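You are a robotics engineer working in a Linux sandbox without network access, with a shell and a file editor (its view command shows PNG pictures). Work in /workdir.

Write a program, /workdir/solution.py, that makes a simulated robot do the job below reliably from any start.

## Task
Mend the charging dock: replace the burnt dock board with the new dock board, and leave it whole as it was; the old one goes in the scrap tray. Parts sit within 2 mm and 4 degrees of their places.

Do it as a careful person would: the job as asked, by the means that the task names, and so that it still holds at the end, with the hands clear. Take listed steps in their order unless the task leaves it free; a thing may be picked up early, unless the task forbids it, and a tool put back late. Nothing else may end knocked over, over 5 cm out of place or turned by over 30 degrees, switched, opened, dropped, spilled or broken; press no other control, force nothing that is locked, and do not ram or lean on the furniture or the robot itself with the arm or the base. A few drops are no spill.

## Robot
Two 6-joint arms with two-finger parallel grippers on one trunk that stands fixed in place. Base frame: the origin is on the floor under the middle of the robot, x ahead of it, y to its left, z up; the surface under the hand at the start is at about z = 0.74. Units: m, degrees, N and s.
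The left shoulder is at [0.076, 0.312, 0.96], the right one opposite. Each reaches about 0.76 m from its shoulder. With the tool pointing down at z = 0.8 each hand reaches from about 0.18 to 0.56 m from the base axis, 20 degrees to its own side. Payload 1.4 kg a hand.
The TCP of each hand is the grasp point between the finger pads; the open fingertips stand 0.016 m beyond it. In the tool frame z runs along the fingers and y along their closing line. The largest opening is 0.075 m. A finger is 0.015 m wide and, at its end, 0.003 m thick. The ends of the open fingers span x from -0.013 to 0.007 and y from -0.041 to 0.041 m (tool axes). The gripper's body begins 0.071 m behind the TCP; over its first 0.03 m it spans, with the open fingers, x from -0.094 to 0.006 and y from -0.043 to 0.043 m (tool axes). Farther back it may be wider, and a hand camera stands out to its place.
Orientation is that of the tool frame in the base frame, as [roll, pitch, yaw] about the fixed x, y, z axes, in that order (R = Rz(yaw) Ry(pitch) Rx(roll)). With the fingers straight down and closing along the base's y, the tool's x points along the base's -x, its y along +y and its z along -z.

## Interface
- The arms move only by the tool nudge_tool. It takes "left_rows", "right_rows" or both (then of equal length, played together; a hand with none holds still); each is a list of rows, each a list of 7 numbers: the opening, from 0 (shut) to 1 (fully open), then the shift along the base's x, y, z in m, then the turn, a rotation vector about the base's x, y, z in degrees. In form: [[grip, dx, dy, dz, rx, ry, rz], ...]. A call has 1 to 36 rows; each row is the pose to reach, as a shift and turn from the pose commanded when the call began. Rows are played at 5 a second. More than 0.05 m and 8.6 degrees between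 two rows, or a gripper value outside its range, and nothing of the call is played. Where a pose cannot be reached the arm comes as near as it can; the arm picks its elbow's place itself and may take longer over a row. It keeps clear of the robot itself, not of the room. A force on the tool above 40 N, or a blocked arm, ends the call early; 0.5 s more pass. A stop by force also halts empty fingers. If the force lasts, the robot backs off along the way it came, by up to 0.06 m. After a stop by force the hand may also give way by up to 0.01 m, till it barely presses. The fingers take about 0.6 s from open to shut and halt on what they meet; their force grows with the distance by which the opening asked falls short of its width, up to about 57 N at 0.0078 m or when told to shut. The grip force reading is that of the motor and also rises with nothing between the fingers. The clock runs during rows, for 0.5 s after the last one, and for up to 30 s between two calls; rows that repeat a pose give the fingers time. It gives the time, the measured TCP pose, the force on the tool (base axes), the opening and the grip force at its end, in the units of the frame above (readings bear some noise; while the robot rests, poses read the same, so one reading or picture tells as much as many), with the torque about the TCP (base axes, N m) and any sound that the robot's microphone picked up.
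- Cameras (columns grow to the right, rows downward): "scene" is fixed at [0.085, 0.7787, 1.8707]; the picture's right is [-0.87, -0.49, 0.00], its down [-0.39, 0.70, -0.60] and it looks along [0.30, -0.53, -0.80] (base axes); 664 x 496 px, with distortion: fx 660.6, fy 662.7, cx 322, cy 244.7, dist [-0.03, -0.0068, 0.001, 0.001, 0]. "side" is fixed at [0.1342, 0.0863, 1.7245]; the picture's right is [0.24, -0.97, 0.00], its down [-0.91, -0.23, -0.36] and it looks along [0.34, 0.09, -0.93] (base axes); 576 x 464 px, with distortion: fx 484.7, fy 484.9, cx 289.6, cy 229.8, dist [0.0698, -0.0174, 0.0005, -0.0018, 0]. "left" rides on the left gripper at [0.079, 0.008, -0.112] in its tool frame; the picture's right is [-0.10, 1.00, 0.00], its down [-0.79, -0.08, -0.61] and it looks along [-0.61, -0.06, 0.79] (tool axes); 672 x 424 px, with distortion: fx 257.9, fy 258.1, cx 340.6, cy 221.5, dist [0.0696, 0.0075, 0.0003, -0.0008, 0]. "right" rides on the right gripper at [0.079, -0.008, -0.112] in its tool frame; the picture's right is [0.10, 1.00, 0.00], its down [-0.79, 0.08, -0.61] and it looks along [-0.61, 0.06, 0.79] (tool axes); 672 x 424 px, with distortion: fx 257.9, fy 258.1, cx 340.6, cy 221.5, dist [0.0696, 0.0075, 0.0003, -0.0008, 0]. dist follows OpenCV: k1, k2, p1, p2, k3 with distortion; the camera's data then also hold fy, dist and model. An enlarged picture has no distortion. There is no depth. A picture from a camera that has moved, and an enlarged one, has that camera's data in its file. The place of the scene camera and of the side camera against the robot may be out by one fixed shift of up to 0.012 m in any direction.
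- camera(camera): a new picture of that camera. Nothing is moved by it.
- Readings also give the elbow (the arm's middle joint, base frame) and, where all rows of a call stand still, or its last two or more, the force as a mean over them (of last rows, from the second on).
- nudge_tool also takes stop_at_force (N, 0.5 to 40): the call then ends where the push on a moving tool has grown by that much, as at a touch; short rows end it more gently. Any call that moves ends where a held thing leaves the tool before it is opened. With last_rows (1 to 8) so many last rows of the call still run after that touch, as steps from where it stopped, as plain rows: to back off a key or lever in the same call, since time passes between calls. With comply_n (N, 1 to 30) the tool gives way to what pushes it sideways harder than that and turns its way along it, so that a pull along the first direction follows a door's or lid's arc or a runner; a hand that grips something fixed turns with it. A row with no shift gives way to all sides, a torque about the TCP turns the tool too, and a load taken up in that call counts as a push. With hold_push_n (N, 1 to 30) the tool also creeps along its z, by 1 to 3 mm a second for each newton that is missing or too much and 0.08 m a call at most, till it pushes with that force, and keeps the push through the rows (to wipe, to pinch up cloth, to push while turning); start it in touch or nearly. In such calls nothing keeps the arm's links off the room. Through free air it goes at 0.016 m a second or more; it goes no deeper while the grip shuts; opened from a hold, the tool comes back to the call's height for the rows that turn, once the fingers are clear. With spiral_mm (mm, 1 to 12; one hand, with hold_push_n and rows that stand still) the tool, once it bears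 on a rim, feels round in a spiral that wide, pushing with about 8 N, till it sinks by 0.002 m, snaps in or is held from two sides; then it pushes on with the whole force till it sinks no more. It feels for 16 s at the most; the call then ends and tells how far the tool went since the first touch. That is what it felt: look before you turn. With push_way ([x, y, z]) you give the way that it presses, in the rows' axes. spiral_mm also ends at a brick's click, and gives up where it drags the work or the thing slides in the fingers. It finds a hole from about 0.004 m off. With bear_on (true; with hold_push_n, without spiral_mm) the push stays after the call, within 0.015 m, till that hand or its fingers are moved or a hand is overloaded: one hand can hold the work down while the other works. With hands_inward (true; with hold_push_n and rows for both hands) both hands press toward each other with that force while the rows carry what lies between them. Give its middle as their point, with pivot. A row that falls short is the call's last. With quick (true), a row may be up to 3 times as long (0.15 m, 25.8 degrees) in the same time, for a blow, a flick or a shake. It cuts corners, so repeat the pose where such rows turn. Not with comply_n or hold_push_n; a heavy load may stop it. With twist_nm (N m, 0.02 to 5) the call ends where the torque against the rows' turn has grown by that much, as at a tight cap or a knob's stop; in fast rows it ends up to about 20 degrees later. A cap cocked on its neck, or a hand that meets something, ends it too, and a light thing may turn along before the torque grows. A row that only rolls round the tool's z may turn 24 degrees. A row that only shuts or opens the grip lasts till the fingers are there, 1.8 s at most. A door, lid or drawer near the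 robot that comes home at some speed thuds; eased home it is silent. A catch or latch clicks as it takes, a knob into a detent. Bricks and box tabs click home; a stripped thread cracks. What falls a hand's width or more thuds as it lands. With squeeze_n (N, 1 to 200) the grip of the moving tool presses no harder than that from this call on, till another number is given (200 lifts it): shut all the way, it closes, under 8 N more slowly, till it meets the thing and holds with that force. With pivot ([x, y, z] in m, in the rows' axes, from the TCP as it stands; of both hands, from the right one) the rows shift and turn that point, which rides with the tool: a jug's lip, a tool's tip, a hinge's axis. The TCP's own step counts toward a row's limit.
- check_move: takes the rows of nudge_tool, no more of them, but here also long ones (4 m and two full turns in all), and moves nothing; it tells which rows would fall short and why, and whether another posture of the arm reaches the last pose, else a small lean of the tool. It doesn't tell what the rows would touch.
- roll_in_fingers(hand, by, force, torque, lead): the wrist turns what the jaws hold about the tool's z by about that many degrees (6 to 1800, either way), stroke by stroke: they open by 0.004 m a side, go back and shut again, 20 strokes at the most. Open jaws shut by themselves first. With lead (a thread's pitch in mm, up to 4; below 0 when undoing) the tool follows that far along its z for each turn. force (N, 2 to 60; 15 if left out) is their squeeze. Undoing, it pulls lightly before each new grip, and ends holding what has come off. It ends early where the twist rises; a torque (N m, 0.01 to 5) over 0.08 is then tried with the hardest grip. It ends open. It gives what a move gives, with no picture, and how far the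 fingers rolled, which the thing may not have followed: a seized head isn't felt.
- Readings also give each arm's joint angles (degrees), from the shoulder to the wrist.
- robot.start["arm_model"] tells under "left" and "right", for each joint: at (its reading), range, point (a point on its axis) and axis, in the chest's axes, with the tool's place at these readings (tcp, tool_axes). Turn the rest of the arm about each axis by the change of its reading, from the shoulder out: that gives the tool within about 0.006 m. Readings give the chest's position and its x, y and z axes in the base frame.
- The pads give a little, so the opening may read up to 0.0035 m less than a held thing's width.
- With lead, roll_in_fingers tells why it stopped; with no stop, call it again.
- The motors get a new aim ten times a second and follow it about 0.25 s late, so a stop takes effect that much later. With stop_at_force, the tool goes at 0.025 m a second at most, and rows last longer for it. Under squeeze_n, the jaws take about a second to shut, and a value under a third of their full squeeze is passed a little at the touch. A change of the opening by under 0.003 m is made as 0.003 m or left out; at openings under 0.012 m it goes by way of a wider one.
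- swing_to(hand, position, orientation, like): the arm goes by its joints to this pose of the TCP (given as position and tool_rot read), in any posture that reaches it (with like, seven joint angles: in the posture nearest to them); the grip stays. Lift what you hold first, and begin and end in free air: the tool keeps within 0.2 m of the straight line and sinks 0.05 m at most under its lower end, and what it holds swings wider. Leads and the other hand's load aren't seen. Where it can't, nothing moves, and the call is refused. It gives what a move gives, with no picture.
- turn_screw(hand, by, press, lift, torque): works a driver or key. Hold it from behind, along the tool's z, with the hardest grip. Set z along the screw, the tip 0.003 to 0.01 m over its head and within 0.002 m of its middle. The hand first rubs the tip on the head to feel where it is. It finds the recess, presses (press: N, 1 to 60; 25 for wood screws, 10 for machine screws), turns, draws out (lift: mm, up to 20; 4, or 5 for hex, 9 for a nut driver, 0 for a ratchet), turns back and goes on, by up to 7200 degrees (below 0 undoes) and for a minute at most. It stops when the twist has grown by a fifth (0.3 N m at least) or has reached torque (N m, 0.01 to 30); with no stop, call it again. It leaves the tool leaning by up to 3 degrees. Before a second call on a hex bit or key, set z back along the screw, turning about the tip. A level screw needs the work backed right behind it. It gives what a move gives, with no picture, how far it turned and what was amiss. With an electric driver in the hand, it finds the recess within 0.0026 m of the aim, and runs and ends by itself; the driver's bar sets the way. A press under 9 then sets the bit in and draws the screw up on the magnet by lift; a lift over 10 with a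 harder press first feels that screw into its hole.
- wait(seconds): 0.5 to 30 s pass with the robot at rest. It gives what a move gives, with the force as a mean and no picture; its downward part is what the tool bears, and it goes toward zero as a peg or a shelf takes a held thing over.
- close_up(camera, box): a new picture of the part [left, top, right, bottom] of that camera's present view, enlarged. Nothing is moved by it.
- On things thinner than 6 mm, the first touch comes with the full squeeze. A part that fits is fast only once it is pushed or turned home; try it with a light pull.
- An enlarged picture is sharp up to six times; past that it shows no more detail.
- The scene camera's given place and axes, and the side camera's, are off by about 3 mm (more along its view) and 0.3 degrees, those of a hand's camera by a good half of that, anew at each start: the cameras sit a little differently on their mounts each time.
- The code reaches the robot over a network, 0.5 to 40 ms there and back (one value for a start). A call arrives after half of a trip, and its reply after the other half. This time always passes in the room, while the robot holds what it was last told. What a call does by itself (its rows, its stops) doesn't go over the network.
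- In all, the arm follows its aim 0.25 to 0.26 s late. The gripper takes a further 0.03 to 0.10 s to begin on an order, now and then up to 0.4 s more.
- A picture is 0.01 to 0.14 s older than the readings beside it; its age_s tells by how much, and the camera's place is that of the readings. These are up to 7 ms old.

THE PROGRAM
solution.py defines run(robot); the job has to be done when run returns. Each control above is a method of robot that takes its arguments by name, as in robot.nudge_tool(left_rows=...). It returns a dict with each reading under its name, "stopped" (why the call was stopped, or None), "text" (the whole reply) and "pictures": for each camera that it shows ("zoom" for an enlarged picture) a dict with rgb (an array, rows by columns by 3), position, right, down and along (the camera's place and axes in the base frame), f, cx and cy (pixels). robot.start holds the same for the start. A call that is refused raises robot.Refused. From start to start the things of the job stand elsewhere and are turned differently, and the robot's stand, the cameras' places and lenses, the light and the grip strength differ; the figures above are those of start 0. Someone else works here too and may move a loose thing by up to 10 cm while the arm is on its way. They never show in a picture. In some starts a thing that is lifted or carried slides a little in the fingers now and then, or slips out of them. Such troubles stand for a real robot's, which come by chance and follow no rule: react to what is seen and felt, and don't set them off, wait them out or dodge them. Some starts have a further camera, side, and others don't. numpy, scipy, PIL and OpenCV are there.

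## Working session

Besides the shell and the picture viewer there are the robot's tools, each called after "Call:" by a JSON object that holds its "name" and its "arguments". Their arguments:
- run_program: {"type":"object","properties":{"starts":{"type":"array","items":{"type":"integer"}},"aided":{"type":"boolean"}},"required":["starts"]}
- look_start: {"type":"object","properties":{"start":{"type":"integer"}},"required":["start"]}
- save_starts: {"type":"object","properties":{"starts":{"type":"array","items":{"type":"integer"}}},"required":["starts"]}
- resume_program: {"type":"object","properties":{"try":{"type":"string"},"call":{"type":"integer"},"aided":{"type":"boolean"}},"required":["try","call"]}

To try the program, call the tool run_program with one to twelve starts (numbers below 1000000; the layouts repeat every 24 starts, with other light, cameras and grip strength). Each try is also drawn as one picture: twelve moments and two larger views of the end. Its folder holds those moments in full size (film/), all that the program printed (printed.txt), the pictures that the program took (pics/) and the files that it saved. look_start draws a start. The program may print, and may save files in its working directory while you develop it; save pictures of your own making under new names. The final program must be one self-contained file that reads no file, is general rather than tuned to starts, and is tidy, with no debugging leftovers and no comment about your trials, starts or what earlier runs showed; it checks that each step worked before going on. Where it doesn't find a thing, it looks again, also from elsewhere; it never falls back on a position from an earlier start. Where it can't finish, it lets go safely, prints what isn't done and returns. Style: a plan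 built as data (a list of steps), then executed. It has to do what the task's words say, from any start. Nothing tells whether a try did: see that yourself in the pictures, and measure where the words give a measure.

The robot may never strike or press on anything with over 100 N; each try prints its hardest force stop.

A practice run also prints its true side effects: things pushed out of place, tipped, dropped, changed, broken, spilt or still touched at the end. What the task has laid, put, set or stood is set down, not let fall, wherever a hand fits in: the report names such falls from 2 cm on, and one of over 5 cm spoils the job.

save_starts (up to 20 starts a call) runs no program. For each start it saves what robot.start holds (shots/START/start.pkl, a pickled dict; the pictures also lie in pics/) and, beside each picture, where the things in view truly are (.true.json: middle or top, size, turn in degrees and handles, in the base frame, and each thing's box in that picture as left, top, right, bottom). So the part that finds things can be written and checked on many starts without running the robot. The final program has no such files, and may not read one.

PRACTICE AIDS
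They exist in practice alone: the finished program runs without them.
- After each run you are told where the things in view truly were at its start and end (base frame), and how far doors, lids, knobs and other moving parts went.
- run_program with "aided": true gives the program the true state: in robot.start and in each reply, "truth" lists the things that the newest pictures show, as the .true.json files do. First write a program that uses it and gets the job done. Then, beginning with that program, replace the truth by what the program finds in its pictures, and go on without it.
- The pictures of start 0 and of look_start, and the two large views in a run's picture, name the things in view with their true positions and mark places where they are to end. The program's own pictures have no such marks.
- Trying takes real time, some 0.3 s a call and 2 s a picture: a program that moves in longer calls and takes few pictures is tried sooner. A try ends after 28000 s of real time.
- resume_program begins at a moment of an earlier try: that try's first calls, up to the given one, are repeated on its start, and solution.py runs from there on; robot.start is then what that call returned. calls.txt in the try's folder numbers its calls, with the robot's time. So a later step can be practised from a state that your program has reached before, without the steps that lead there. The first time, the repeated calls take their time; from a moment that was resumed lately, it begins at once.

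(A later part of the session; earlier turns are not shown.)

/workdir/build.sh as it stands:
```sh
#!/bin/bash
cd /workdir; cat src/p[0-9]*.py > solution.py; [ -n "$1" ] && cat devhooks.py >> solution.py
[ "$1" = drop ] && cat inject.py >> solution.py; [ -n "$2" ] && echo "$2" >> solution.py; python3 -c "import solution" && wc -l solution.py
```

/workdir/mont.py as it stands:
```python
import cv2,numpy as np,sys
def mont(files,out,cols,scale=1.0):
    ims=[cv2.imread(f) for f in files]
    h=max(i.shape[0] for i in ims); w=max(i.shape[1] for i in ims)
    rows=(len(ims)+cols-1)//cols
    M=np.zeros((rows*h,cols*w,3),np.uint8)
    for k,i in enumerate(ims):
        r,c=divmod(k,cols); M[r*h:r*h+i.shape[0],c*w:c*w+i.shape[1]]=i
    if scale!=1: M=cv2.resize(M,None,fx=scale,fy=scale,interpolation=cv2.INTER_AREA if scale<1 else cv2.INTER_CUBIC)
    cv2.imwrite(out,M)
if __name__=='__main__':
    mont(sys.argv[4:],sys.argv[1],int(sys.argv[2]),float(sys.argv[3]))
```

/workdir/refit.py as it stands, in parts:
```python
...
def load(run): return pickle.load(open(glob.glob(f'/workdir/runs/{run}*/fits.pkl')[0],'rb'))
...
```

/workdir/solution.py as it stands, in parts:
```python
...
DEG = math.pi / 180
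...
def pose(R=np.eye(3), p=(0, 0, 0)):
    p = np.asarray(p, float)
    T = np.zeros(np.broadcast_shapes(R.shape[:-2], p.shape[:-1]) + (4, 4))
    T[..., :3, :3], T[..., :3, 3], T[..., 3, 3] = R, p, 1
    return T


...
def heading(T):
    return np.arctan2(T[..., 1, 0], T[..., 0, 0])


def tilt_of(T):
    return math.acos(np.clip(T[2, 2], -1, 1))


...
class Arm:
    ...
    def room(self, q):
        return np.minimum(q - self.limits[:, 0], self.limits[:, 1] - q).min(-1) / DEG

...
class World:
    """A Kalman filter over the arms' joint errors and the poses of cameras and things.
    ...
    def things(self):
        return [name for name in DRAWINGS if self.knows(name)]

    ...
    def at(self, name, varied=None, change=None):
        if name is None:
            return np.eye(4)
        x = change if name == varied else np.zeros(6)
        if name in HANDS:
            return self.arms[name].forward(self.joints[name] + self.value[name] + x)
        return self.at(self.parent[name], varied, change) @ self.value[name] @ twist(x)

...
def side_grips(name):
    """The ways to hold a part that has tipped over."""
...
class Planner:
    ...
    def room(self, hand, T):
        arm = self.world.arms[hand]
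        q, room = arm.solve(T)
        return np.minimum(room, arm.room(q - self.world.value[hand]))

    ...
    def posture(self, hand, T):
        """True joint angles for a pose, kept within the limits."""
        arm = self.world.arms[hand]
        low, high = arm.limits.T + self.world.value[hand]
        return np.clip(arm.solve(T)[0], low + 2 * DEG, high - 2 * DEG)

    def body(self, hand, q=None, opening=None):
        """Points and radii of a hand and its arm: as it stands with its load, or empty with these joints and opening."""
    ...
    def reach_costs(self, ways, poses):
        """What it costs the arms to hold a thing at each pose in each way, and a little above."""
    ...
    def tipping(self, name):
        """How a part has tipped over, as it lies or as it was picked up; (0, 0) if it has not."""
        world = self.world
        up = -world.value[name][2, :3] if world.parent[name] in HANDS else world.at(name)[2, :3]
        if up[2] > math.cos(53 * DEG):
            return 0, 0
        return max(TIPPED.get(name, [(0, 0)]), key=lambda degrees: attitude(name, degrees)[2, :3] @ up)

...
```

```bash
cd /workdir && ./build.sh >/dev/null && cat > t26.py <<'E'
import pickle, sys
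from solution import *
np.set_printoptions(precision=1, suppress=True, linewidth=200)
c = pickle.load(open('runs/030_start43/case02.pkl','rb'))
w = World(c['start']); w.P, w.value, w.parent, w.joints, w.opening = c['P'], c['value'], c['parent'], c['joints'], c['opening']
print(c['name'], w.parent)
for n in w.things(): print(n, w.at(n)[:3,3]*1000, heading(w.at(n))/DEG, tilt_of(w.at(n))/DEG)
p = Planner(w); print(p.tipping('cover'))
here = w.at('cover'); ways = side_grips('cover')
r = p.reach_costs(ways, here[None])[0]
for g, c in zip(ways, r):
    T = here @ g.pose
    if T[2,2] < -0.2:
        B = p.body(g.hand, p.posture(g.hand, T), g.opening)
        gaps = {n: round(1000*p.gaps(B, [o for o in w.things() if o != n], floor=1)) for n in ('leaflet','base','weight','burnt board')}
        print(g.hand, g.width*1000, g.pose[:3,3]*1000, 'z', T[:3,2], 'x', T[:3,0], 'reach %.1f' % c, 'room', p.room(g.hand, T), gaps)
E
python3 t26.py
```

```text
cover {'left': None, 'right': None, 'side camera': None, 'scene camera': None, 'left camera': 'left', 'right camera': 'right', 'burnt board': 'base', 'weight': 'base', 'cover': None, 'leaflet': None, 'tray': None, 'rest': None, 'stamp': None, 'base': None, 'new board': None}
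leaflet [734.8  36.4 740. ] -89.60475277816208 0.035759505829621445
tray [ 525.4 -267.   740. ] -93.12893236783273 0.026084409403474007
rest [441.9 229.1 740. ] 130.11477961726493 0.018719822671819514
stamp [321.  -6. 740.] -85.76265870302367 0.01925053100930449
base [445.   35.8 740. ] -80.36723375495048 0.004580050642796314
cover [484.3  40.6 771.8] -80.8002220138868 106.21502905492117
weight [445.   35.8 751.4] -80.36723375495048 0.004580050642796314
new board [472.  270.2 743.5] 67.00216870989865 5.759764170803138
burnt board [445.   35.8 744.4] -80.36723375495048 0.004580050642796314
(-106, 0)
left 55.6 [-0.   0.4 40.4] z [-0.7 -0.1 -0.7] x [-0.7 -0.1  0.7] reach inf room -25.15070636780935 {'leaflet': 43, 'base': -1, 'weight': 0, 'burnt board': 0}
left 55.6 [-0.  -0.2 39.4] z [-0.6 -0.1 -0.8] x [-0.8 -0.1  0.6] reach inf room -20.799021338564014 {'leaflet': 44, 'base': 1, 'weight': 0, 'burnt board': 1}
left 55.6 [-0.  -0.8 38.4] z [-0.6 -0.1 -0.8] x [-0.8 -0.1  0.6] reach inf room -16.51698382228882 {'leaflet': 44, 'base': -1, 'weight': 0, 'burnt board': -1}
left 55.6 [-0.  -1.2 37.3] z [-0.5 -0.1 -0.9] x [-0.9 -0.1  0.5] reach inf room -12.295739263481419 {'leaflet': 34, 'base': -1, 'weight': -1, 'burnt board': -1}
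left 55.6 [-0.  -1.4 36.1] z [-0.4 -0.1 -0.9] x [-0.9 -0.1  0.4] reach inf room -12.0 {'leaflet': 37, 'base': -1, 'weight': -1, 'burnt board': 0}
left 55.6 [-0.  -1.6 35. ] z [-0.3 -0.1 -1. ] x [-0.9 -0.2  0.3] reach inf room -12.0 {'leaflet': 40, 'base': -1, 'weight': -3, 'burnt board': -1}
left 55.6 [-0.  -1.6 33.8] z [-0.2 -0.  -1. ] x [-1.  -0.2  0.2] reach inf room -12.0 {'leaflet': 44, 'base': -1, 'weight': -1, 'burnt board': 0}
left 55.6 [-0.  -1.6 32.7] z [-0.1 -0.  -1. ] x [-1.  -0.2  0.1] reach inf room -12.0 {'leaflet': 49, 'base': 5, 'weight': 13, 'burnt board': 14}
left 55.6 [-0.   0.4 50.4] z [-0.7 -0.1 -0.7] x [-0.7 -0.1  0.7] reach inf room -25.093015365797456 {'leaflet': 42, 'base': -1, 'weight': -1, 'burnt board': 1}
left 55.6 [-0.  -0.2 49.4] z [-0.6 -0.1 -0.8] x [-0.8 -0.1  0.6] reach inf room -20.716866735283922 {'leaflet': 42, 'base': 0, 'weight': -2, 'burnt board': 2}
left 55.6 [-0.  -0.8 48.4] z [-0.6 -0.1 -0.8] x [-0.8 -0.1  0.6] reach inf room -16.40615839561291 {'leaflet': 43, 'base': -1, 'weight': -2, 'burnt board': 1}
left 55.6 [-0.  -1.2 47.3] z [-0.5 -0.1 -0.9] x [-0.9 -0.1  0.5] reach inf room -12.151963757208325 {'leaflet': 44, 'base': -1, 'weight': 1, 'burnt board': -1}
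left 55.6 [-0.  -1.4 46.1] z [-0.4 -0.1 -0.9] x [-0.9 -0.1  0.4] reach inf room -12.0 {'leaflet': 35, 'base': -1, 'weight': -3, 'burnt board': -1}
left 55.6 [-0.  -1.6 45. ] z [-0.3 -0.1 -1. ] x [-0.9 -0.2  0.3] reach inf room -12.0 {'leaflet': 38, 'base': -1, 'weight': -2, 'burnt board': -1}
left 55.6 [-0.  -1.6 43.8] z [-0.2 -0.  -1. ] x [-1.  -0.2  0.2] reach inf room -12.0 {'leaflet': 42, 'base': 0, 'weight': 1, 'burnt board': 1}
left 55.6 [-0.  -1.6 42.7] z [-0.1 -0.  -1. ] x [-1.  -0.2  0.1] reach inf room -12.0 {'leaflet': 46, 'base': 8, 'weight': 16, 'burnt board': 17}
left 55.6 [-0.  -1.4 41.6] z [ 0. -0. -1.] x [-1.  -0.2 -0. ] reach inf room -12.0 {'leaflet': 51, 'base': 25, 'weight': 33, 'burnt board': 34}
left 55.6 [-0.  -1.1 40.4] z [ 0.1  0.  -1. ] x [-1.  -0.2 -0.1] reach inf room -12.0 {'leaflet': 53, 'base': 41, 'weight': 49, 'burnt board': 50}
left 55.6 [-0.  -1.1 47.6] z [-0.6 -0.1 -0.8] x [ 0.8  0.1 -0.6] reach inf room -35.83351507514782 {'leaflet': 26, 'base': 9, 'weight': 12, 'burnt board': 25}
left 55.6 [-0.  -0.6 48.6] z [-0.7 -0.1 -0.7] x [ 0.7  0.1 -0.7] reach inf room -38.74532884474281 {'leaflet': 21, 'base': 2, 'weight': 6, 'burnt board': 22}
right 55.6 [-0.   0.4 40.4] z [-0.7 -0.1 -0.7] x [-0.7 -0.1  0.7] reach inf room -27.489231738621008 {'leaflet': 57, 'base': -1, 'weight': -3, 'burnt board': -1}
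right 55.6 [-0.  -0.2 39.4] z [-0.6 -0.1 -0.8] x [-0.8 -0.1  0.6] reach inf room -23.04087812229093 {'leaflet': 56, 'base': -1, 'weight': -4, 'burnt board': 0}
right 55.6 [-0.  -0.8 38.4] z [-0.6 -0.1 -0.8] x [-0.8 -0.1  0.6] reach inf room -18.598388637957516 {'leaflet': 56, 'base': -1, 'weight': -3, 'burnt board': -3}
right 55.6 [-0.  -1.2 37.3] z [-0.5 -0.1 -0.9] x [-0.9 -0.1  0.5] reach inf room -14.152301151540632 {'leaflet': 56, 'base': -1, 'weight': -2, 'burnt board': -5}
right 55.6 [-0.  -1.4 36.1] z [-0.4 -0.1 -0.9] x [-0.9 -0.1  0.4] reach inf room -12.0 {'leaflet': 57, 'base': 0, 'weight': -2, 'burnt board': -2}
right 55.6 [-0.  -1.6 35. ] z [-0.3 -0.1 -1. ] x [-0.9 -0.2  0.3] reach inf room -12.0 {'leaflet': 59, 'base': 1, 'weight': -3, 'burnt board': 1}
right 55.6 [-0.  -1.6 33.8] z [-0.2 -0.  -1. ] x [-1.  -0.2  0.2] reach inf room -12.0 {'leaflet': 62, 'base': -1, 'weight': -3, 'burnt board': -2}
right 55.6 [-0.  -1.6 32.7] z [-0.1 -0.  -1. ] x [-1.  -0.2  0.1] reach inf room -12.0 {'leaflet': 60, 'base': -1, 'weight': -2, 'burnt board': -4}
right 55.6 [-0.   0.4 50.4] z [-0.7 -0.1 -0.7] x [-0.7 -0.1  0.7] reach inf room -27.389233564464586 {'leaflet': 56, 'base': -1, 'weight': -4, 'burnt board': -1}
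right 55.6 [-0.  -0.2 49.4] z [-0.6 -0.1 -0.8] x [-0.8 -0.1  0.6] reach inf room -22.919104392521355 {'leaflet': 55, 'base': -1, 'weight': -3, 'burnt board': -1}
right 55.6 [-0.  -0.8 48.4] z [-0.6 -0.1 -0.8] x [-0.8 -0.1  0.6] reach inf room -18.452581493811138 {'leaflet': 55, 'base': -1, 'weight': -4, 'burnt board': -3}
right 55.6 [-0.  -1.2 47.3] z [-0.5 -0.1 -0.9] x [-0.9 -0.1  0.5] reach inf room -13.980098918965655 {'leaflet': 55, 'base': 0, 'weight': -2, 'burnt board': -2}
right 55.6 [-0.  -1.4 46.1] z [-0.4 -0.1 -0.9] x [-0.9 -0.1  0.4] reach inf room -12.0 {'leaflet': 56, 'base': -1, 'weight': -3, 'burnt board': -1}
right 55.6 [-0.  -1.6 45. ] z [-0.3 -0.1 -1. ] x [-0.9 -0.2  0.3] reach inf room -12.0 {'leaflet': 58, 'base': -1, 'weight': -2, 'burnt board': 0}
right 55.6 [-0.  -1.6 43.8] z [-0.2 -0.  -1. ] x [-1.  -0.2  0.2] reach inf room -12.0 {'leaflet': 60, 'base': -1, 'weight': -4, 'burnt board': 1}
right 55.6 [-0.  -1.6 42.7] z [-0.1 -0.  -1. ] x [-1.  -0.2  0.1] reach inf room -12.0 {'leaflet': 57, 'base': -1, 'weight': -3, 'burnt board': -4}
right 55.6 [-0.  -1.4 41.6] z [ 0. -0. -1.] x [-1.  -0.2 -0. ] reach inf room -12.0 {'leaflet': 56, 'base': 0, 'weight': -2, 'burnt board': 0}
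right 55.6 [-0.  -1.1 40.4] z [ 0.1  0.  -1. ] x [-1.  -0.2 -0.1] reach inf room -12.0 {'leaflet': 56, 'base': -1, 'weight': 2, 'burnt board': 4}
right 55.6 [-0.  -1.1 47.6] z [-0.6 -0.1 -0.8] x [ 0.8  0.1 -0.6] reach inf room -42.63629009832169 {'leaflet': 58, 'base': 1, 'weight': 5, 'burnt board': 7}
right 55.6 [-0.  -0.6 48.6] z [-0.7 -0.1 -0.7] x [ 0.7  0.1 -0.7] reach inf room -44.740957408821664 {'leaflet': 54, 'base': 0, 'weight': -2, 'burnt board': 5}
```

```bash
cd /workdir && grep -n -A32 "DROP 3" runs/030_start42/printed.txt | cut -c1-250; ls runs/030_start42/f11*.jpg; python3 mont.py v/a.png 3 0.6 runs/030_start42/f110* runs/030_start42/f111* runs/030_start42/f116* runs/030_start42/f117* runs/030_start42/f118* runs/030_start42/f018*
```

```text
278:DROP 3 new board away row 1 high 40
279-  drive failed c298 left (635,271,66.8 y-164.3 t155.1) F[-1.2, 1.0, 0.7] q [ 4.9 68.5 37.9 49.9 99.2 17.1] lead [ 0. -0. -0. -0.  0. -0.] w0.0
280-While trying to seat the new board: a move was stopped (injected drop)
281-  fingers c300 left (0.032,) -> 31.9 0.1N
282-  travel c302 left (251,332,231.5 y155.0 t179.7) err [1.  2.3 1.5]
283-  TRUTH side new board [634. 265. 754.] 105.0 0
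284-  TRUTH scene new board [634. 265. 754.] 105.0 0
285-  examine #110 scene new board n24 at (635,265,3.0 y104.4 t0.0) t620 merit 1.19 q0.77 s1.00 c0.82 (635,267,2.8 y105.4 t179.2)
286-  see#110 c305 scene new board ok q0.77 s1.00 c0.82 inn [15.3 -8.4 17.  -5.  49.4 -9.1] sd [ 9.4  9.7  7.   8.   8.  10. ] (637,267,7.3 y105.3 t179.2) err [  3.6   1.7 -21. ] 0.3 tt0 
287-  travel c306 left (628,274,77.6 y-157.0 t147.8) err [-2.   0.4 -0.5]
288-  examine #111 left new board n8 at (636,264,-0.0 y105.3 t179.2) t629 merit 0.96 q0.64 s1.00 c0.71 (636,270,1.7 y-74.1 t179.4)
289-  see#111 c307 left new board ok q0.64 s1.00 c0.71 inn [-2.6  2.   9.2 -0.3 -0.8 -0.6] sd [20.5 20.7 13.7 16.1 16.1 20.1] (638,269,3.9 y-74.1 t179.2) err [  4.5   4.4 -24.4] -179.1 tt0 
290-  travel c308 left (251,332,231.0 y154.9 t179.9) err [ 0.1 -0.3 -0.5]
291-  find new board True in ['side', 'scene'] bar 0.9 t633
292-While trying to seat the new board: no hand can get at the new board
293-  TRUTH side new board [634. 265. 754.] 105.0 0
294-  TRUTH scene new board [634. 265. 754.] 105.0 0
295-  examine #116 scene new board n24 at (636,264,3.0 y104.8 t0.0) t649 merit 1.10 q0.70 s1.00 c0.88 (635,264,-2.0 y105.2 t0.2)
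296-  see#116 c314 scene new board ok q0.70 s1.00 c0.88 inn [  0.1   0.3  -5.    0.2   0.1 -44.6] sd [ 9.6  9.6  6.6  8.   8.  10. ] (636,265,0.6 y105.3 t0.2) err [ 2.  -0.1  0.9] 0.3 tt0 
297-  travel c315 left (629,274,100.9 y-157.7 t148.3) err [0.7 1.9 1.4]
298-  examine #117 left new board n8 at (634,262,-6.7 y105.3 t0.2) t658 merit 1.09 q0.65 s1.00 c0.88 (661,269,27.5 y105.9 t5.3)
299-  see#117 c316 left new board ok q0.65 s1.00 c0.88 inn [ -0.9 -27.2  34.3  -5.4   0.8   0.6] sd [21.5 21.6 13.3 16.1 16.1 20.1] (649,268,18.9 y105.6 t3.1) err [14.1  2.6 19.2] 0.6 tt0 
300-  travel c317 left (254,332,234.1 y155.2 t179.5) err [ 3.  -0.3  3.1]
301-  find new board True in ['side', 'scene'] bar 0.9 t661
302-  leg new board left tilt 32 w16 goal False (400,230,0.0 y0.0 t0.0) t667
303-  fingers c320 left (0.032,) -> 31.9 0.0N
304-  travel c321 left (641,265,99.7 y-164.4 t145.1) err [-2.6 -2.  -3.3]
305-  see#120 c322 left new board ok q0.65 s1.00 c0.87 inn [ 0.1  0.1 -0.  -0.1  0.   0.2] sd [7.2 8.5 5.8 1.6 1.3 1.3] (649,268,18.9 y105.6 t3.1) err [14.   2.5 19.2] 0.6 tt0 
306-  settle c324 left (647,267,83.4 y-163.9 t err [1.8 0.4 0.3] 0.3 F[0.8, 0.3, -0.2]
307-  see#121 c325 left new board ok q0.75 s1.00 c0.87 inn [ 1.8 -0.6  0.9 -0.1  0.1  0.1] sd [1.7 1.9 1.4 0.4 0.4 0.4] (647,270,18.6 y105.7 t3.0) err [12.5  5.1 18.8] 0.7 tt0 
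308-  settle c327 left (645,270,63.1 y-164.4 t err [0.4 0.4 0.4] 0.1 F[-1.9, 1.0, 0.8]
309-  see#122 c328 left new board ok q0.71 s1.00 c0.86 inn [-0.2  1.  -0.6  0.1  0.1 -0. ] sd [1.8 2.  1.5 0.4 0.4 0.4] (646,270,18.4 y105.7 t2.8) err [11.4  4.9 18.6] 0.7 tt0 
310-  settle c330 left (645,271,44.9 y-164.3 t err [0.5 1.3 0.3] 0.2 F[-0.2, 0.9, 0.4]
runs/030_start42/f110_newboard.jpg
runs/030_start42/f111_newboard.jpg
runs/030_start42/f116_newboard.jpg
runs/030_start42/f117_newboard.jpg[ WARN:0@0.020] global loadsave.cpp:275 findDecoder imread_('runs/030_start42/f118*'): can't open/read file: check file path/integrity
Traceback (most recent call last):
  File "/workdir/mont.py", line 12, in <module>
    mont(sys.argv[4:],sys.argv[1],int(sys.argv[2]),float(sys.argv[3]))
    ~~~~^^^^^^^^^^^^^^^^^^^^^^^^^^^^^^^^^^^^^^^^^^^^^^^^^^^^^^^^^^^^^^
  File "/workdir/mont.py", line 4, in mont
    h=max(i.shape[0] for i in ims); w=max(i.shape[1] for i in ims)
  File "/workdir/mont.py", line 4, in <genexpr>
    h=max(i.shape[0] for i in ims); w=max(i.shape[1] for i in ims)
          ^^^^^^^
AttributeError: 'NoneType' object has no attribute 'shape'
```

View /workdir/v/a.png

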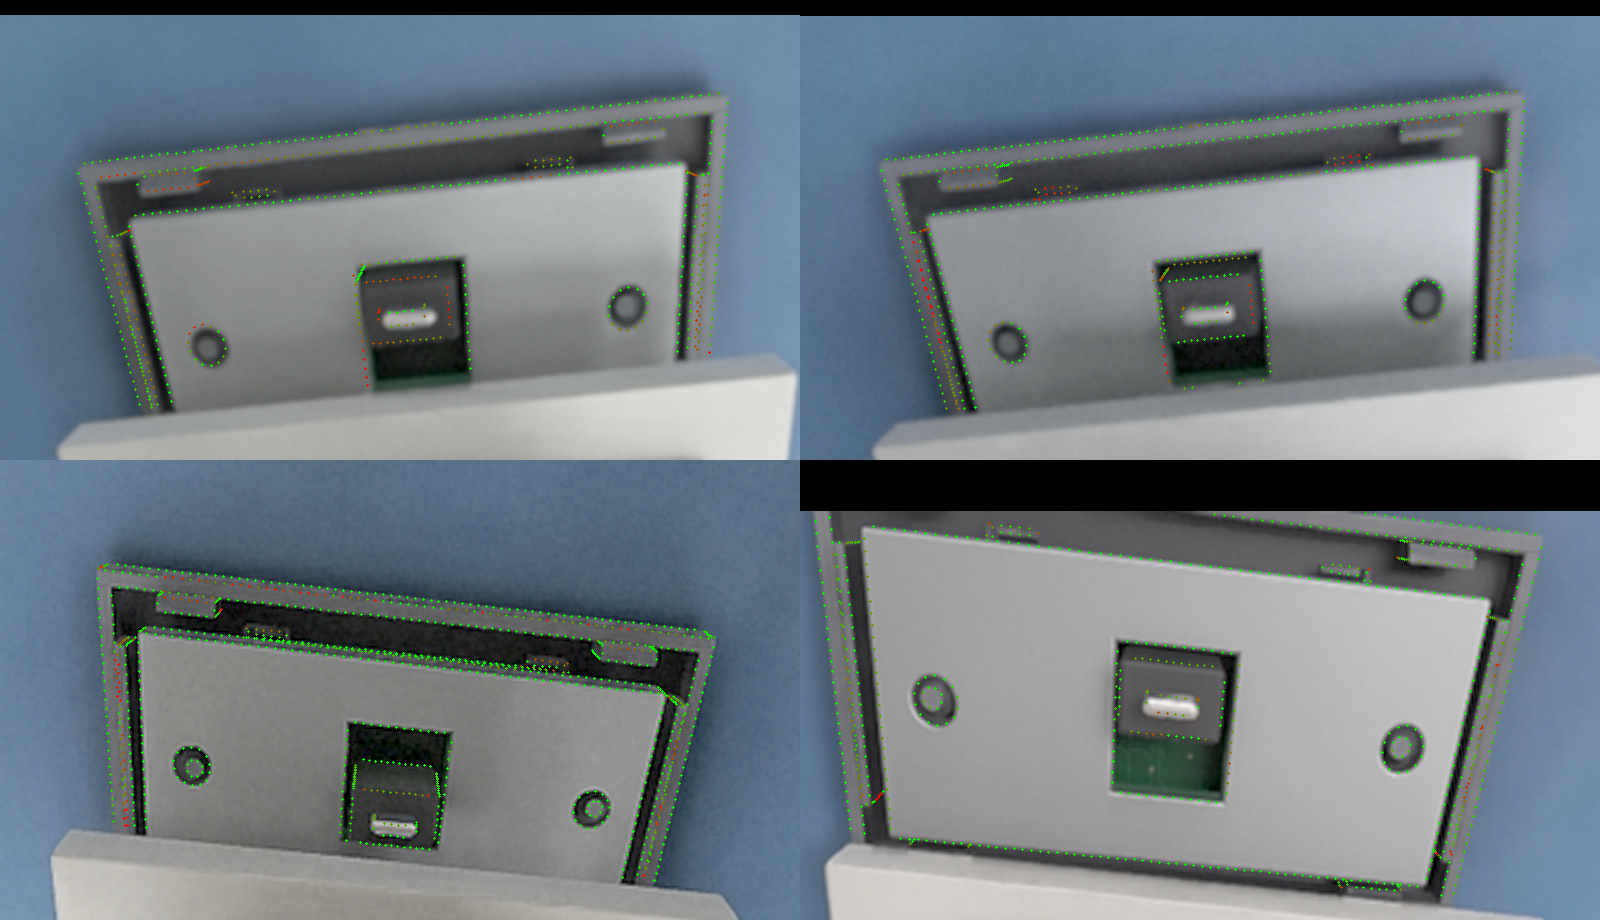

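```bash
cd /workdir && cat src/p4_world.py src/p3_vision.py
```

```text
# ---------------------------------------------------------------- what is believed about the world

LYING = spread((0, 0, 0.3), (0.25, 0.25, 0))


def given_pose(picture):
    axes = np.transpose([picture['right'], picture['down'], picture['along']])
    return pose(Rotation.from_matrix(axes).as_matrix(), picture['position'])


class World:
    """A Kalman filter over the arms' joint errors and the poses of cameras and things.

    Each camera and thing hangs on a parent: a hand, the dock's base, or None for the room.
    """
    JOINT_ERROR = np.radians([1.0, 1.0, 1.5, 3.0, 3.0, 3.0])
    JOINT_DRIFT = np.radians([0.3, 0.3, 0.4, 1.0, 0.8, 0.8])
    JOINT_JITTER = np.radians([0.06, 0.05, 0.06, 0.12, 0.1, 0.1])

    def __init__(self, start):
        self.arms = {hand: Arm(start, hand) for hand in HANDS}
        self.cameras = [name for name in ('side', 'scene') + HANDS if name in start['pictures']]
        names = list(HANDS) + [name + ' camera' for name in self.cameras] + list(DRAWINGS)
        self.block = {name: slice(6 * i, 6 * i + 6) for i, name in enumerate(names)}
        self.P = np.zeros((6 * len(names),) * 2)
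        self.value, self.parent, self.joints, self.opening = {}, {}, {}, {}
        self.read(start)
        for hand in HANDS:
            self.put(hand, None, np.zeros(6), np.diag(self.JOINT_ERROR ** 2))
        for name in self.cameras:
            T = given_pose(start['pictures'][name])
            if name in HANDS:
                self.put(name + ' camera', name, inv(read_pose(start, name)) @ T, spread(1.8, 0.25))
            else:
                self.put(name + ' camera', None, T, spread(7, 0.35))

    def read(self, readings):
        for hand, arm in self.arms.items():
            joints = arm.solve(read_pose(readings, hand))[0]
            way = np.abs(joints - self.joints.get(hand, joints)).sum() / DEG
            self.loosen(hand, np.diag(self.JOINT_DRIFT ** 2 * min(way / 100, 1) + self.JOINT_JITTER ** 2 * min(way / 2, 1)))
            self.joints[hand], self.opening[hand] = joints, max(readings[hand + '_grip_width'], 0.0)

    def put(self, name, parent, value, cov):
        own = self.block[name]
        self.P[own] = self.P[:, own] = 0
        self.parent[name], self.value[name], self.P[own, own] = parent, value, cov

    def loosen(self, name, cov):
        self.P[self.block[name], self.block[name]] += cov

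    def chain(self, name):
        return [name] + self.chain(self.parent[name]) if name else []

    def knows(self, name):
        return name is None or name in self.value and self.knows(self.parent[name])

    def things(self):
        return [name for name in DRAWINGS if self.knows(name)]

    def within(self, name):
        """The things that go along with this thing or hand, itself first if it is one."""
        found = [other for other in DRAWINGS if other in self.value and self.parent[other] == name]
        return [name] * (name in DRAWINGS) + [inner for other in found for inner in self.within(other)]

    def at(self, name, varied=None, change=None):
        if name is None:
            return np.eye(4)
        x = change if name == varied else np.zeros(6)
        if name in HANDS:
            return self.arms[name].forward(self.joints[name] + self.value[name] + x)
        return self.at(self.parent[name], varied, change) @ self.value[name] @ twist(x)

    def relative(self, a, b):
        """The pose of b in a's frame, and how it changes with the filter's state."""
        T, J = inv(self.at(a)) @ self.at(b), np.zeros((6, len(self.P)))
        for name in set(self.chain(a)) ^ set(self.chain(b)):
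            varied = inv(self.at(a, name, 1e-6 * np.eye(6))) @ self.at(b, name, 1e-6 * np.eye(6))
            J[:, self.block[name]] = between(T, varied).T / 1e-6
        return T, J

    def expect(self, a, b):
        T, J = self.relative(a, b)
        return T, J @ self.P @ J.T

    def measure(self, a, b, T, info, pull=np.zeros(6), floor=np.zeros((6, 6))):
        """Take in that b is at T in a's frame: `info` and `pull` give the measure's weight and slope, `floor` its least error."""
        soften = np.linalg.inv(np.eye(6) + info @ floor)
        info, pull, total = soften @ info, soften @ pull, np.zeros(len(self.P))
        for attempt in range(4):
            now, J = self.relative(a, b)
            S = J @ self.P @ J.T
            solver = np.linalg.inv(np.eye(6) + info @ S)
            force = solver @ (pull - info @ (between(T, now) - J @ total))
            surprise = force @ S @ force
            if attempt == 0 and surprise > 25:
                self.loosen(b, np.diag((S @ force) ** 2) + spread(0.5, 0.5))
                continue
            change, total = self.P @ J.T @ force - total, self.P @ J.T @ force
            for name, value in self.value.items():
                x = change[self.block[name]]
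                self.value[name] = value + x if name in HANDS else value @ twist(x)
        self.P -= self.P @ J.T @ solver @ info @ J @ self.P
        self.P = (self.P + self.P.T) / 2

    def hang(self, name, parent, cov):
        """Let the thing go along with another parent from now on."""
        T, J = self.relative(parent, name)
        change = np.eye(len(self.P))
        change[self.block[name]] = J
        self.P = change @ self.P @ change.T
        self.parent[name], self.value[name] = parent, T
        self.loosen(name, cov)

    def lay(self, name, height=TABLE):
        """Take in that the thing lies flat at this height."""
        T = self.at(name)
        self.measure(None, name, flat(T[0, 3], T[1, 3], heading(T), height), np.linalg.pinv(LYING))

    def keep_above_table(self, name):
        T = self.at(name)
        sunk = TABLE - apply(T, model(name).hull)[:, 2].min()
        if sunk > 0:
            up = np.r_[T[2, :3], 0, 0, 0] / (0.3 * MM)
            self.measure(None, name, raised(T, sunk), np.outer(up, up))

    def misfit(self, name):
        """How a part lies off its seat, in the base's frame."""
        return between(self.at('base') @ shift(z=SEATS[name]), self.at(name))

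    def members(self, name, without=()):
        return [(model(part), np.eye(4) if part == name else self.value[part]) for part in self.within(name) if part not in without]

    def figure(self, name, masked=()):
        back, own = inv(self.at(name)), self.within(name) + list(masked)
        return Figure(self.members(name, masked), [(model(other), back @ self.at(other)) for other in self.things() if other not in own])

    def mask_robot(self, picture, camera):
        view = inv(self.at(camera + ' camera'))
        for hand, arm in self.arms.items():
            tool, pieces = view @ self.at(hand), hand_pieces(hand, self.opening[hand])
            for piece in pieces[:7] if hand == camera else pieces:
                picture.ignore(apply(tool, grown(piece, 1.2 * MM if hand == camera else 10 * MM)))
            if hand != camera:
                centres, radii = arm.balls(self.joints[hand] + self.value[hand])
                for centre, radius in zip(apply(view, centres), radii):
                    picture.ignore(grown(centre[None], radius + 12 * MM))


# ---------------------------------------------------------------- finding things in pictures

TINT = np.array([[1 / 3, -1, -0.5], [1 / 3, 0, 1], [1 / 3, 1, -0.5]], np.float32)
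Fit = namedtuple('Fit', 'pose info pull quality share colour')


class Picture:
    """A picture with its lens, its colours against the table's, and a mask of what is to be ignored."""

    def __init__(self, data, table=None):
        self.rgb = cv2.GaussianBlur(data['rgb'].astype(np.float32) + 15, (0, 0), 0.7)
        self.size = np.array(self.rgb.shape[1::-1])
        self.f = np.array([data['f'], data.get('fy', data['f'])], float)
        self.centre = np.array([data['cx'], data['cy']], float)
        self.lens = np.array(data.get('dist', np.zeros(5)), float)
        self.mask = np.zeros(self.rgb.shape[:2], np.uint8)
        self.mask[[0, -1]] = self.mask[:, [0, -1]] = 1
        tint = np.log(self.rgb) @ TINT
        some = tint[::3, ::3].reshape(-1, 3)
        self.table = np.array((4.65, 0.64, 0.03) if table is None else table)
        for width in ((9, 0.3, 0.18), (0.6, 0.15, 0.08)):
            near = some[(np.abs(some - self.table) < width).all(1)]
            if len(near) > 0.06 * len(some):
                self.table = np.median(near, 0)
        self.tint = tint - self.table.astype(np.float32)
        self.maps = {}

    def project(self, P):
        x = P[..., :2] / np.maximum(P[..., 2:], 0.005)
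        if self.lens.any():
            k1, k2, p1, p2, k3 = self.lens
            x = np.clip(x, -4, 4)
            a, b = x[..., 0], x[..., 1]
            r = np.minimum(a * a + b * b, 3.0)
            gain = 1 + r * (k1 + r * (k2 + r * k3))
            x = np.stack([a * gain + 2 * p1 * a * b + p2 * (r + 2 * a * a), b * gain + p1 * (r + 2 * b * b) + 2 * p2 * a * b], -1)
        return x * self.f + self.centre

    def pixels(self, uv):
        u, v = np.moveaxis(np.clip(uv + 0.5, 0, self.size - 1).astype(int), -1, 0)
        return v, u

    def ignore(self, corners):
        """Mask a convex body, given in the camera's frame."""
        corners = corners[corners[:, 2] > 0.005]
        if len(corners) > 2:
            outline = cv2.convexHull(np.clip(self.project(corners), -9000, 9000).round().astype(np.int32))
            cv2.fillConvexPoly(self.mask, outline, 1)

    def likeness(self, materials):
        """For each pixel, from 0 to 1, how well it fits one of the materials."""
        if materials not in self.maps:
            looks = [np.array(list(MATERIALS.values())[i], np.float32) for i in materials]
            off = np.min([np.square((self.tint - mean) / width) @ np.ones(3, np.float32) for mean, width in looks], 0)
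            self.maps[materials] = 1 / (1 + np.square(off / 5))
        return self.maps[materials]

    def colour_score(self, spots, T):
        """From 0 to 1, how well the colours fit a thing at each of these poses in the camera's frame."""
        P, materials, areas, halo, ground = spots
        bare = self.likeness(ground)
        v, u = self.pixels(self.project(apply(T, P)))
        value = 0.4 * (1 - bare[v, u])
        for material in np.unique(materials):
            own = materials == material
            value[..., own] += 0.6 * self.likeness((material,))[v[..., own], u[..., own]]
        inside = np.where(self.mask[v, u], 0.45, value) @ areas / max(areas.sum(), 1e-9)
        v, u = self.pixels(self.project(apply(T, halo)))
        return inside * (np.where(self.mask[v, u], 0.65, bare[v, u]).sum(-1) + 4.5) / (len(halo) + 5)

    def track(self, edges, T):
        """For the edge points in clear view: pixel, normal, weight, and how they move along the normal with the pose."""
        Q = apply(T, edges[0])
        uv = self.project(Q)
        keep = (Q[:, 2] > 0.02) & (self.mask[self.pixels(uv)] == 0)
        P, along, weight, Q, uv = (a[keep] for a in (*edges, Q, uv))
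        slope = np.stack([self.project(Q + 1e-5 * T[:3, i]) - uv for i in range(3)], 2) / 1e-5
        normal = unit((slope @ along[..., None])[..., 0])[:, ::-1] * (1, -1)
        rate = (normal[:, None] @ slope)[:, 0]
        return uv, normal, weight, np.hstack([rate, np.cross(P, rate)])

    def steps(self, uv, normal, reach):
        """Offsets along the points' normals, and the size and strength (0 to 1) of the steps in colour there."""
        s = np.arange(-int(reach) - 2, int(reach) + 2.1, 0.5)
        along = normal[:, ::-1] * (1, -1)
        grid = uv[:, None, None] + s[:, None, None] * normal[:, None, None] + np.array([[-1.7], [0], [1.7]]) * along[:, None, None]
        profile = cv2.remap(self.rgb, grid.reshape(len(uv), -1, 2).astype(np.float32), None, cv2.INTER_LINEAR,
                            borderMode=cv2.BORDER_REPLICATE).reshape(len(uv), len(s), 3, 3).sum(2)
        step, size = norm(profile[:, 3:] - profile[:, :-3]), norm(np.log(profile[:, 4:-1] / profile[:, 1:-4])) / 1.5
        s = s[2:-3] + 0.25
        before, peak, after = step[:, :-2], step[:, 1:-1], step[:, 2:]
        clear = self.mask[self.pixels(uv[:, None] + s[:, None] * normal[:, None])] == 0
        strength = np.where((peak >= before) & (peak > after) & clear, size ** 2 / (size ** 2 + 0.05 ** 2), 0)
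        return s + np.clip(0.25 * (before - after) / np.minimum(before - 2 * peak + after, -1e-6), -0.25, 0.25), size, strength

    def scan(self, edges, guess, cov):
        """Poses near the guess, the best one first, at which many edges lie on steps in colour."""
        uv, normal, weight, J = self.track(edges, guess)
        if len(uv) < 8:
            return guess[None]
        random, root = np.random.default_rng(0), np.linalg.cholesky(cov)
        J, weight = J @ root, weight / weight.sum()
        strength = self.steps(uv, normal, np.clip(3 * norm(J).max(), 3, 70))[2]
        z, places = 1.2 * random.normal(size=(1000, 6)), np.arange(strength.shape[1])
        for width in np.maximum(np.geomspace(max(0.3 * norm(J).mean(), 1.0), 0.2 * self.f[0] / guess[2, 3] * MM, 5), 0.8):
            near = np.max([np.roll(strength, k, 1) * math.exp(-(k / width) ** 2 / 8) for k in range(-int(4 * width), int(4 * width) + 1)], 0)
            at = np.clip(2 * z @ J.T + len(places) / 2, 0, len(places) - 1).astype(int)
            best = z[np.argsort(0.003 * (z ** 2).sum(1) - near[np.arange(len(J)), at] @ weight)[:25]]
            scatter = np.linalg.cholesky(np.linalg.inv(3 * np.eye(6) + 3 * J.T @ (weight[:, None] * J) / width ** 2))
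            z = np.vstack([best, np.repeat(best, 20, 0) + random.normal(size=(500, 6)) @ scatter.T])
        return guess @ twist(best @ root.T)

    def match(self, edges, T, guess, info, sigmas):
        """Draw the pose T to the picture's edges, within ever fewer mm, while a prior holds it near the guess."""
        scale = self.f[0] / max(T[2, 3], 0.03) * MM
        for sigma in sigmas:
            uv, normal, weight, J = self.track(edges, T)
            if len(uv) < 8:
                return Fit(T, np.zeros((6, 6)), np.zeros(6), 0.0, 0.0, 0.0)
            width = max(sigma * scale, 0.8)
            offset, size, strength = self.steps(uv, normal, np.clip(2.5 * width, 3, 40))
            best = np.arange(len(uv)), (strength * (0.7 + np.minimum(size, 0.3)) * np.exp(-0.5 * (offset / width) ** 2)).argmax(1)
            offset, strength, away, x = offset[best], strength[best], between(guess, T), np.zeros(6)
            for _ in range(3):
                agree = weight * strength / (1 + ((offset - J @ x) / (0.7 * width)) ** 2) ** 2
                trust = agree / (12 * ((0.1 * scale) ** 2 + 0.25 ** 2))
                H = J.T @ (trust[:, None] * J)
                x = np.linalg.solve(H + info, J.T @ (trust * offset) - info @ away)
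            T = T @ twist(x)
        return Fit(T, H, info @ (away + x), agree.sum() / (weight.sum() + 3), weight.sum() / edges[2].sum(), 0.0)


class Figure:
    """A thing with the parts that sit in it, and other things that may hide it: (shape, pose in its frame) each."""

    def __init__(self, members, screens=()):
        self.members, self.screens = members, list(screens)
        self.corners = np.vstack([apply(T, shape.corners) for shape, T in members])

    def showing(self, P, eye, own=None, margin=-0.15 * MM):
        keep = np.ones(len(P), bool)
        for i, (shape, T) in enumerate(self.members + self.screens):
            back = inv(T)
            Q, at = apply(back, P), apply(back, eye[None])[0]
            middle, line = (shape.low + shape.high) / 2, unit(at - Q)
            near = keep & (norm(np.cross(middle - Q, line)) < norm(shape.high - middle) + 0.01)
            if shape is not own and near.any():
                keep[near] = ~shape.hides(Q[near], at, margin=margin + (i >= len(self.members)) * MM)
        return keep

    def edges(self, eye):
        found = []
        for shape, T in self.members:
            P, along, weight = shape.edges_from(apply(inv(T), eye[None])[0])
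            keep = self.showing(apply(T, P), eye, shape)
            found.append((apply(T, P)[keep], along[keep] @ T[:3, :3].T, weight[keep]))
        return [np.concatenate(a) for a in zip(*found)]

    def spots(self, eye, most=200):
        found, halo = [], []
        for shape, T in self.members:
            P, materials, areas = shape.spots_from(apply(inv(T), eye[None])[0])
            keep = self.showing(apply(T, P), eye, shape)
            found.append((apply(T, P)[keep], materials[keep], areas[keep]))
            rim = apply(T, shape.halo)
            halo.append(rim[self.showing(2 * rim - eye, eye, margin=0.4 * shape.grain * MM)])
        found, halo = [np.concatenate(a) for a in zip(*found)], np.vstack(halo)
        return [a[thin(len(a), most)] for a in found] + [halo[thin(len(halo), most)], self.members[0][0].ground]


def eye_of(T):
    return inv(T)[:3, 3]


def colour_fit(picture, spots, guess, cov, count=300):
    """Poses near the guess whose colours fit well, the best one first, and its score."""
    random, root = np.random.default_rng(0), np.linalg.cholesky(cov)
    mean, scatter = np.zeros(6), 1.3 * np.eye(6)
    for _ in range(6):
        z = mean + random.normal(size=(count, 6)) @ scatter.T
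        z[0] = mean
        poses = guess @ twist(z @ root.T)
        scores = picture.colour_score(spots, poses)
        best = np.argsort(0.003 * (z ** 2).sum(1) - scores)[:count // 12]
        mean = z[best].mean(0)
        scatter = np.linalg.cholesky(0.8 * np.cov(z[best].T) + 0.2 * scatter @ scatter.T)
    return poses[best], scores[best[0]]


def locate(picture, figure, guess, cov):
    """The pose in the camera's frame that fits the picture best, given a guess and its covariance."""
    cov = cov + spread(0.3, 0.3)
    info, root = np.linalg.inv(cov), np.linalg.cholesky(cov)
    doubt = norm(norm(apply(guess @ twist(root.T), figure.corners) - apply(guess, figure.corners)).mean(1))
    centres = [guess]
    if doubt > 4 * MM:
        centres += list(colour_fit(picture, figure.spots(eye_of(guess)), guess, cov)[0][:12:4])
    spots = figure.spots(eye_of(centres[-1]))
    few = [a[thin(len(a), 220)] for a in figure.edges(eye_of(centres[-1]))]
    tries = [picture.match(few, T, guess, info, (2, 1.4, 1, 0.7, 0.5, 0.35)) for T in centres]

    def merit(fit):
        away = between(guess, fit.pose)
        return fit.quality + 0.3 * picture.colour_score(spots, fit.pose) - 0.002 * away @ info @ away

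    for reach in (doubt, 4 * MM, 2 * MM):
        centre = guess if reach is doubt else max(tries, key=merit).pose
        starts = picture.scan(few, centre, cov * min(reach / doubt, 1.5) ** 2)[::12]
        tries = [max(tries, key=merit)] + [picture.match(few, T, guess, info, (0.7, 0.5, 0.35)) for T in starts]
    T = max(tries, key=merit).pose
    edges, whole = figure.edges(eye_of(T)), Figure(figure.members).edges(eye_of(T))
    fit = picture.match(edges, T, guess, info / 4, (0.7, 0.5, 0.35, 0.3, 0.3))
    return fit._replace(colour=float(picture.colour_score(spots, fit.pose)), share=fit.share * edges[2].sum() / whole[2].sum())


def sweep(picture, camera, figure, area, yaws, most=3):
    """The likeliest places, as (score, pose), of a thing that stands somewhere in this area of the table."""
    size = np.ptp(figure.corners, axis=0)
    step = max(size[:2].min() / 5, 0.008)
    x, y = (a.ravel() for a in np.meshgrid(*(np.arange(low, high, step) for low, high in area)))
    view = inv(camera)
    at = picture.pixels(picture.project(apply(view, np.c_[x, y, np.full(len(x), TABLE + size[2] / 3)])))
    busy = (picture.likeness(figure.members[0][0].ground) < 0.5) & (picture.mask == 0)
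    keep = cv2.dilate(busy.astype(np.uint8), np.ones((5, 5), np.uint8))[at] > 0
    poses = flat(x[keep], y[keep], np.array(yaws)[:, None])
    scores = np.zeros(poses.shape[:2])
    for i, yaw in enumerate(yaws):
        scores[i] = picture.colour_score(figure.spots(eye_of(view @ flat(x.mean(), y.mean(), yaw)), 50), view @ poses[i])
    poses, scores, found = poses.reshape(-1, 4, 4), scores.ravel(), []
    while len(found) < most and scores.max(initial=0) > 0.25:
        best = poses[scores.argmax()]
        scores[norm(poses[:, :3, 3] - best[:3, 3]) < 0.6 * size[0]] = 0
        cov = spread((0.6 * step / MM, 0.6 * step / MM, 0.1), (0.1, 0.1, 12))
        near, score = colour_fit(picture, figure.spots(eye_of(view @ best)), view @ best, cov, 150)
        found.append((score, camera @ near[0]))
    return sorted(found, key=lambda item: -item[0])
```

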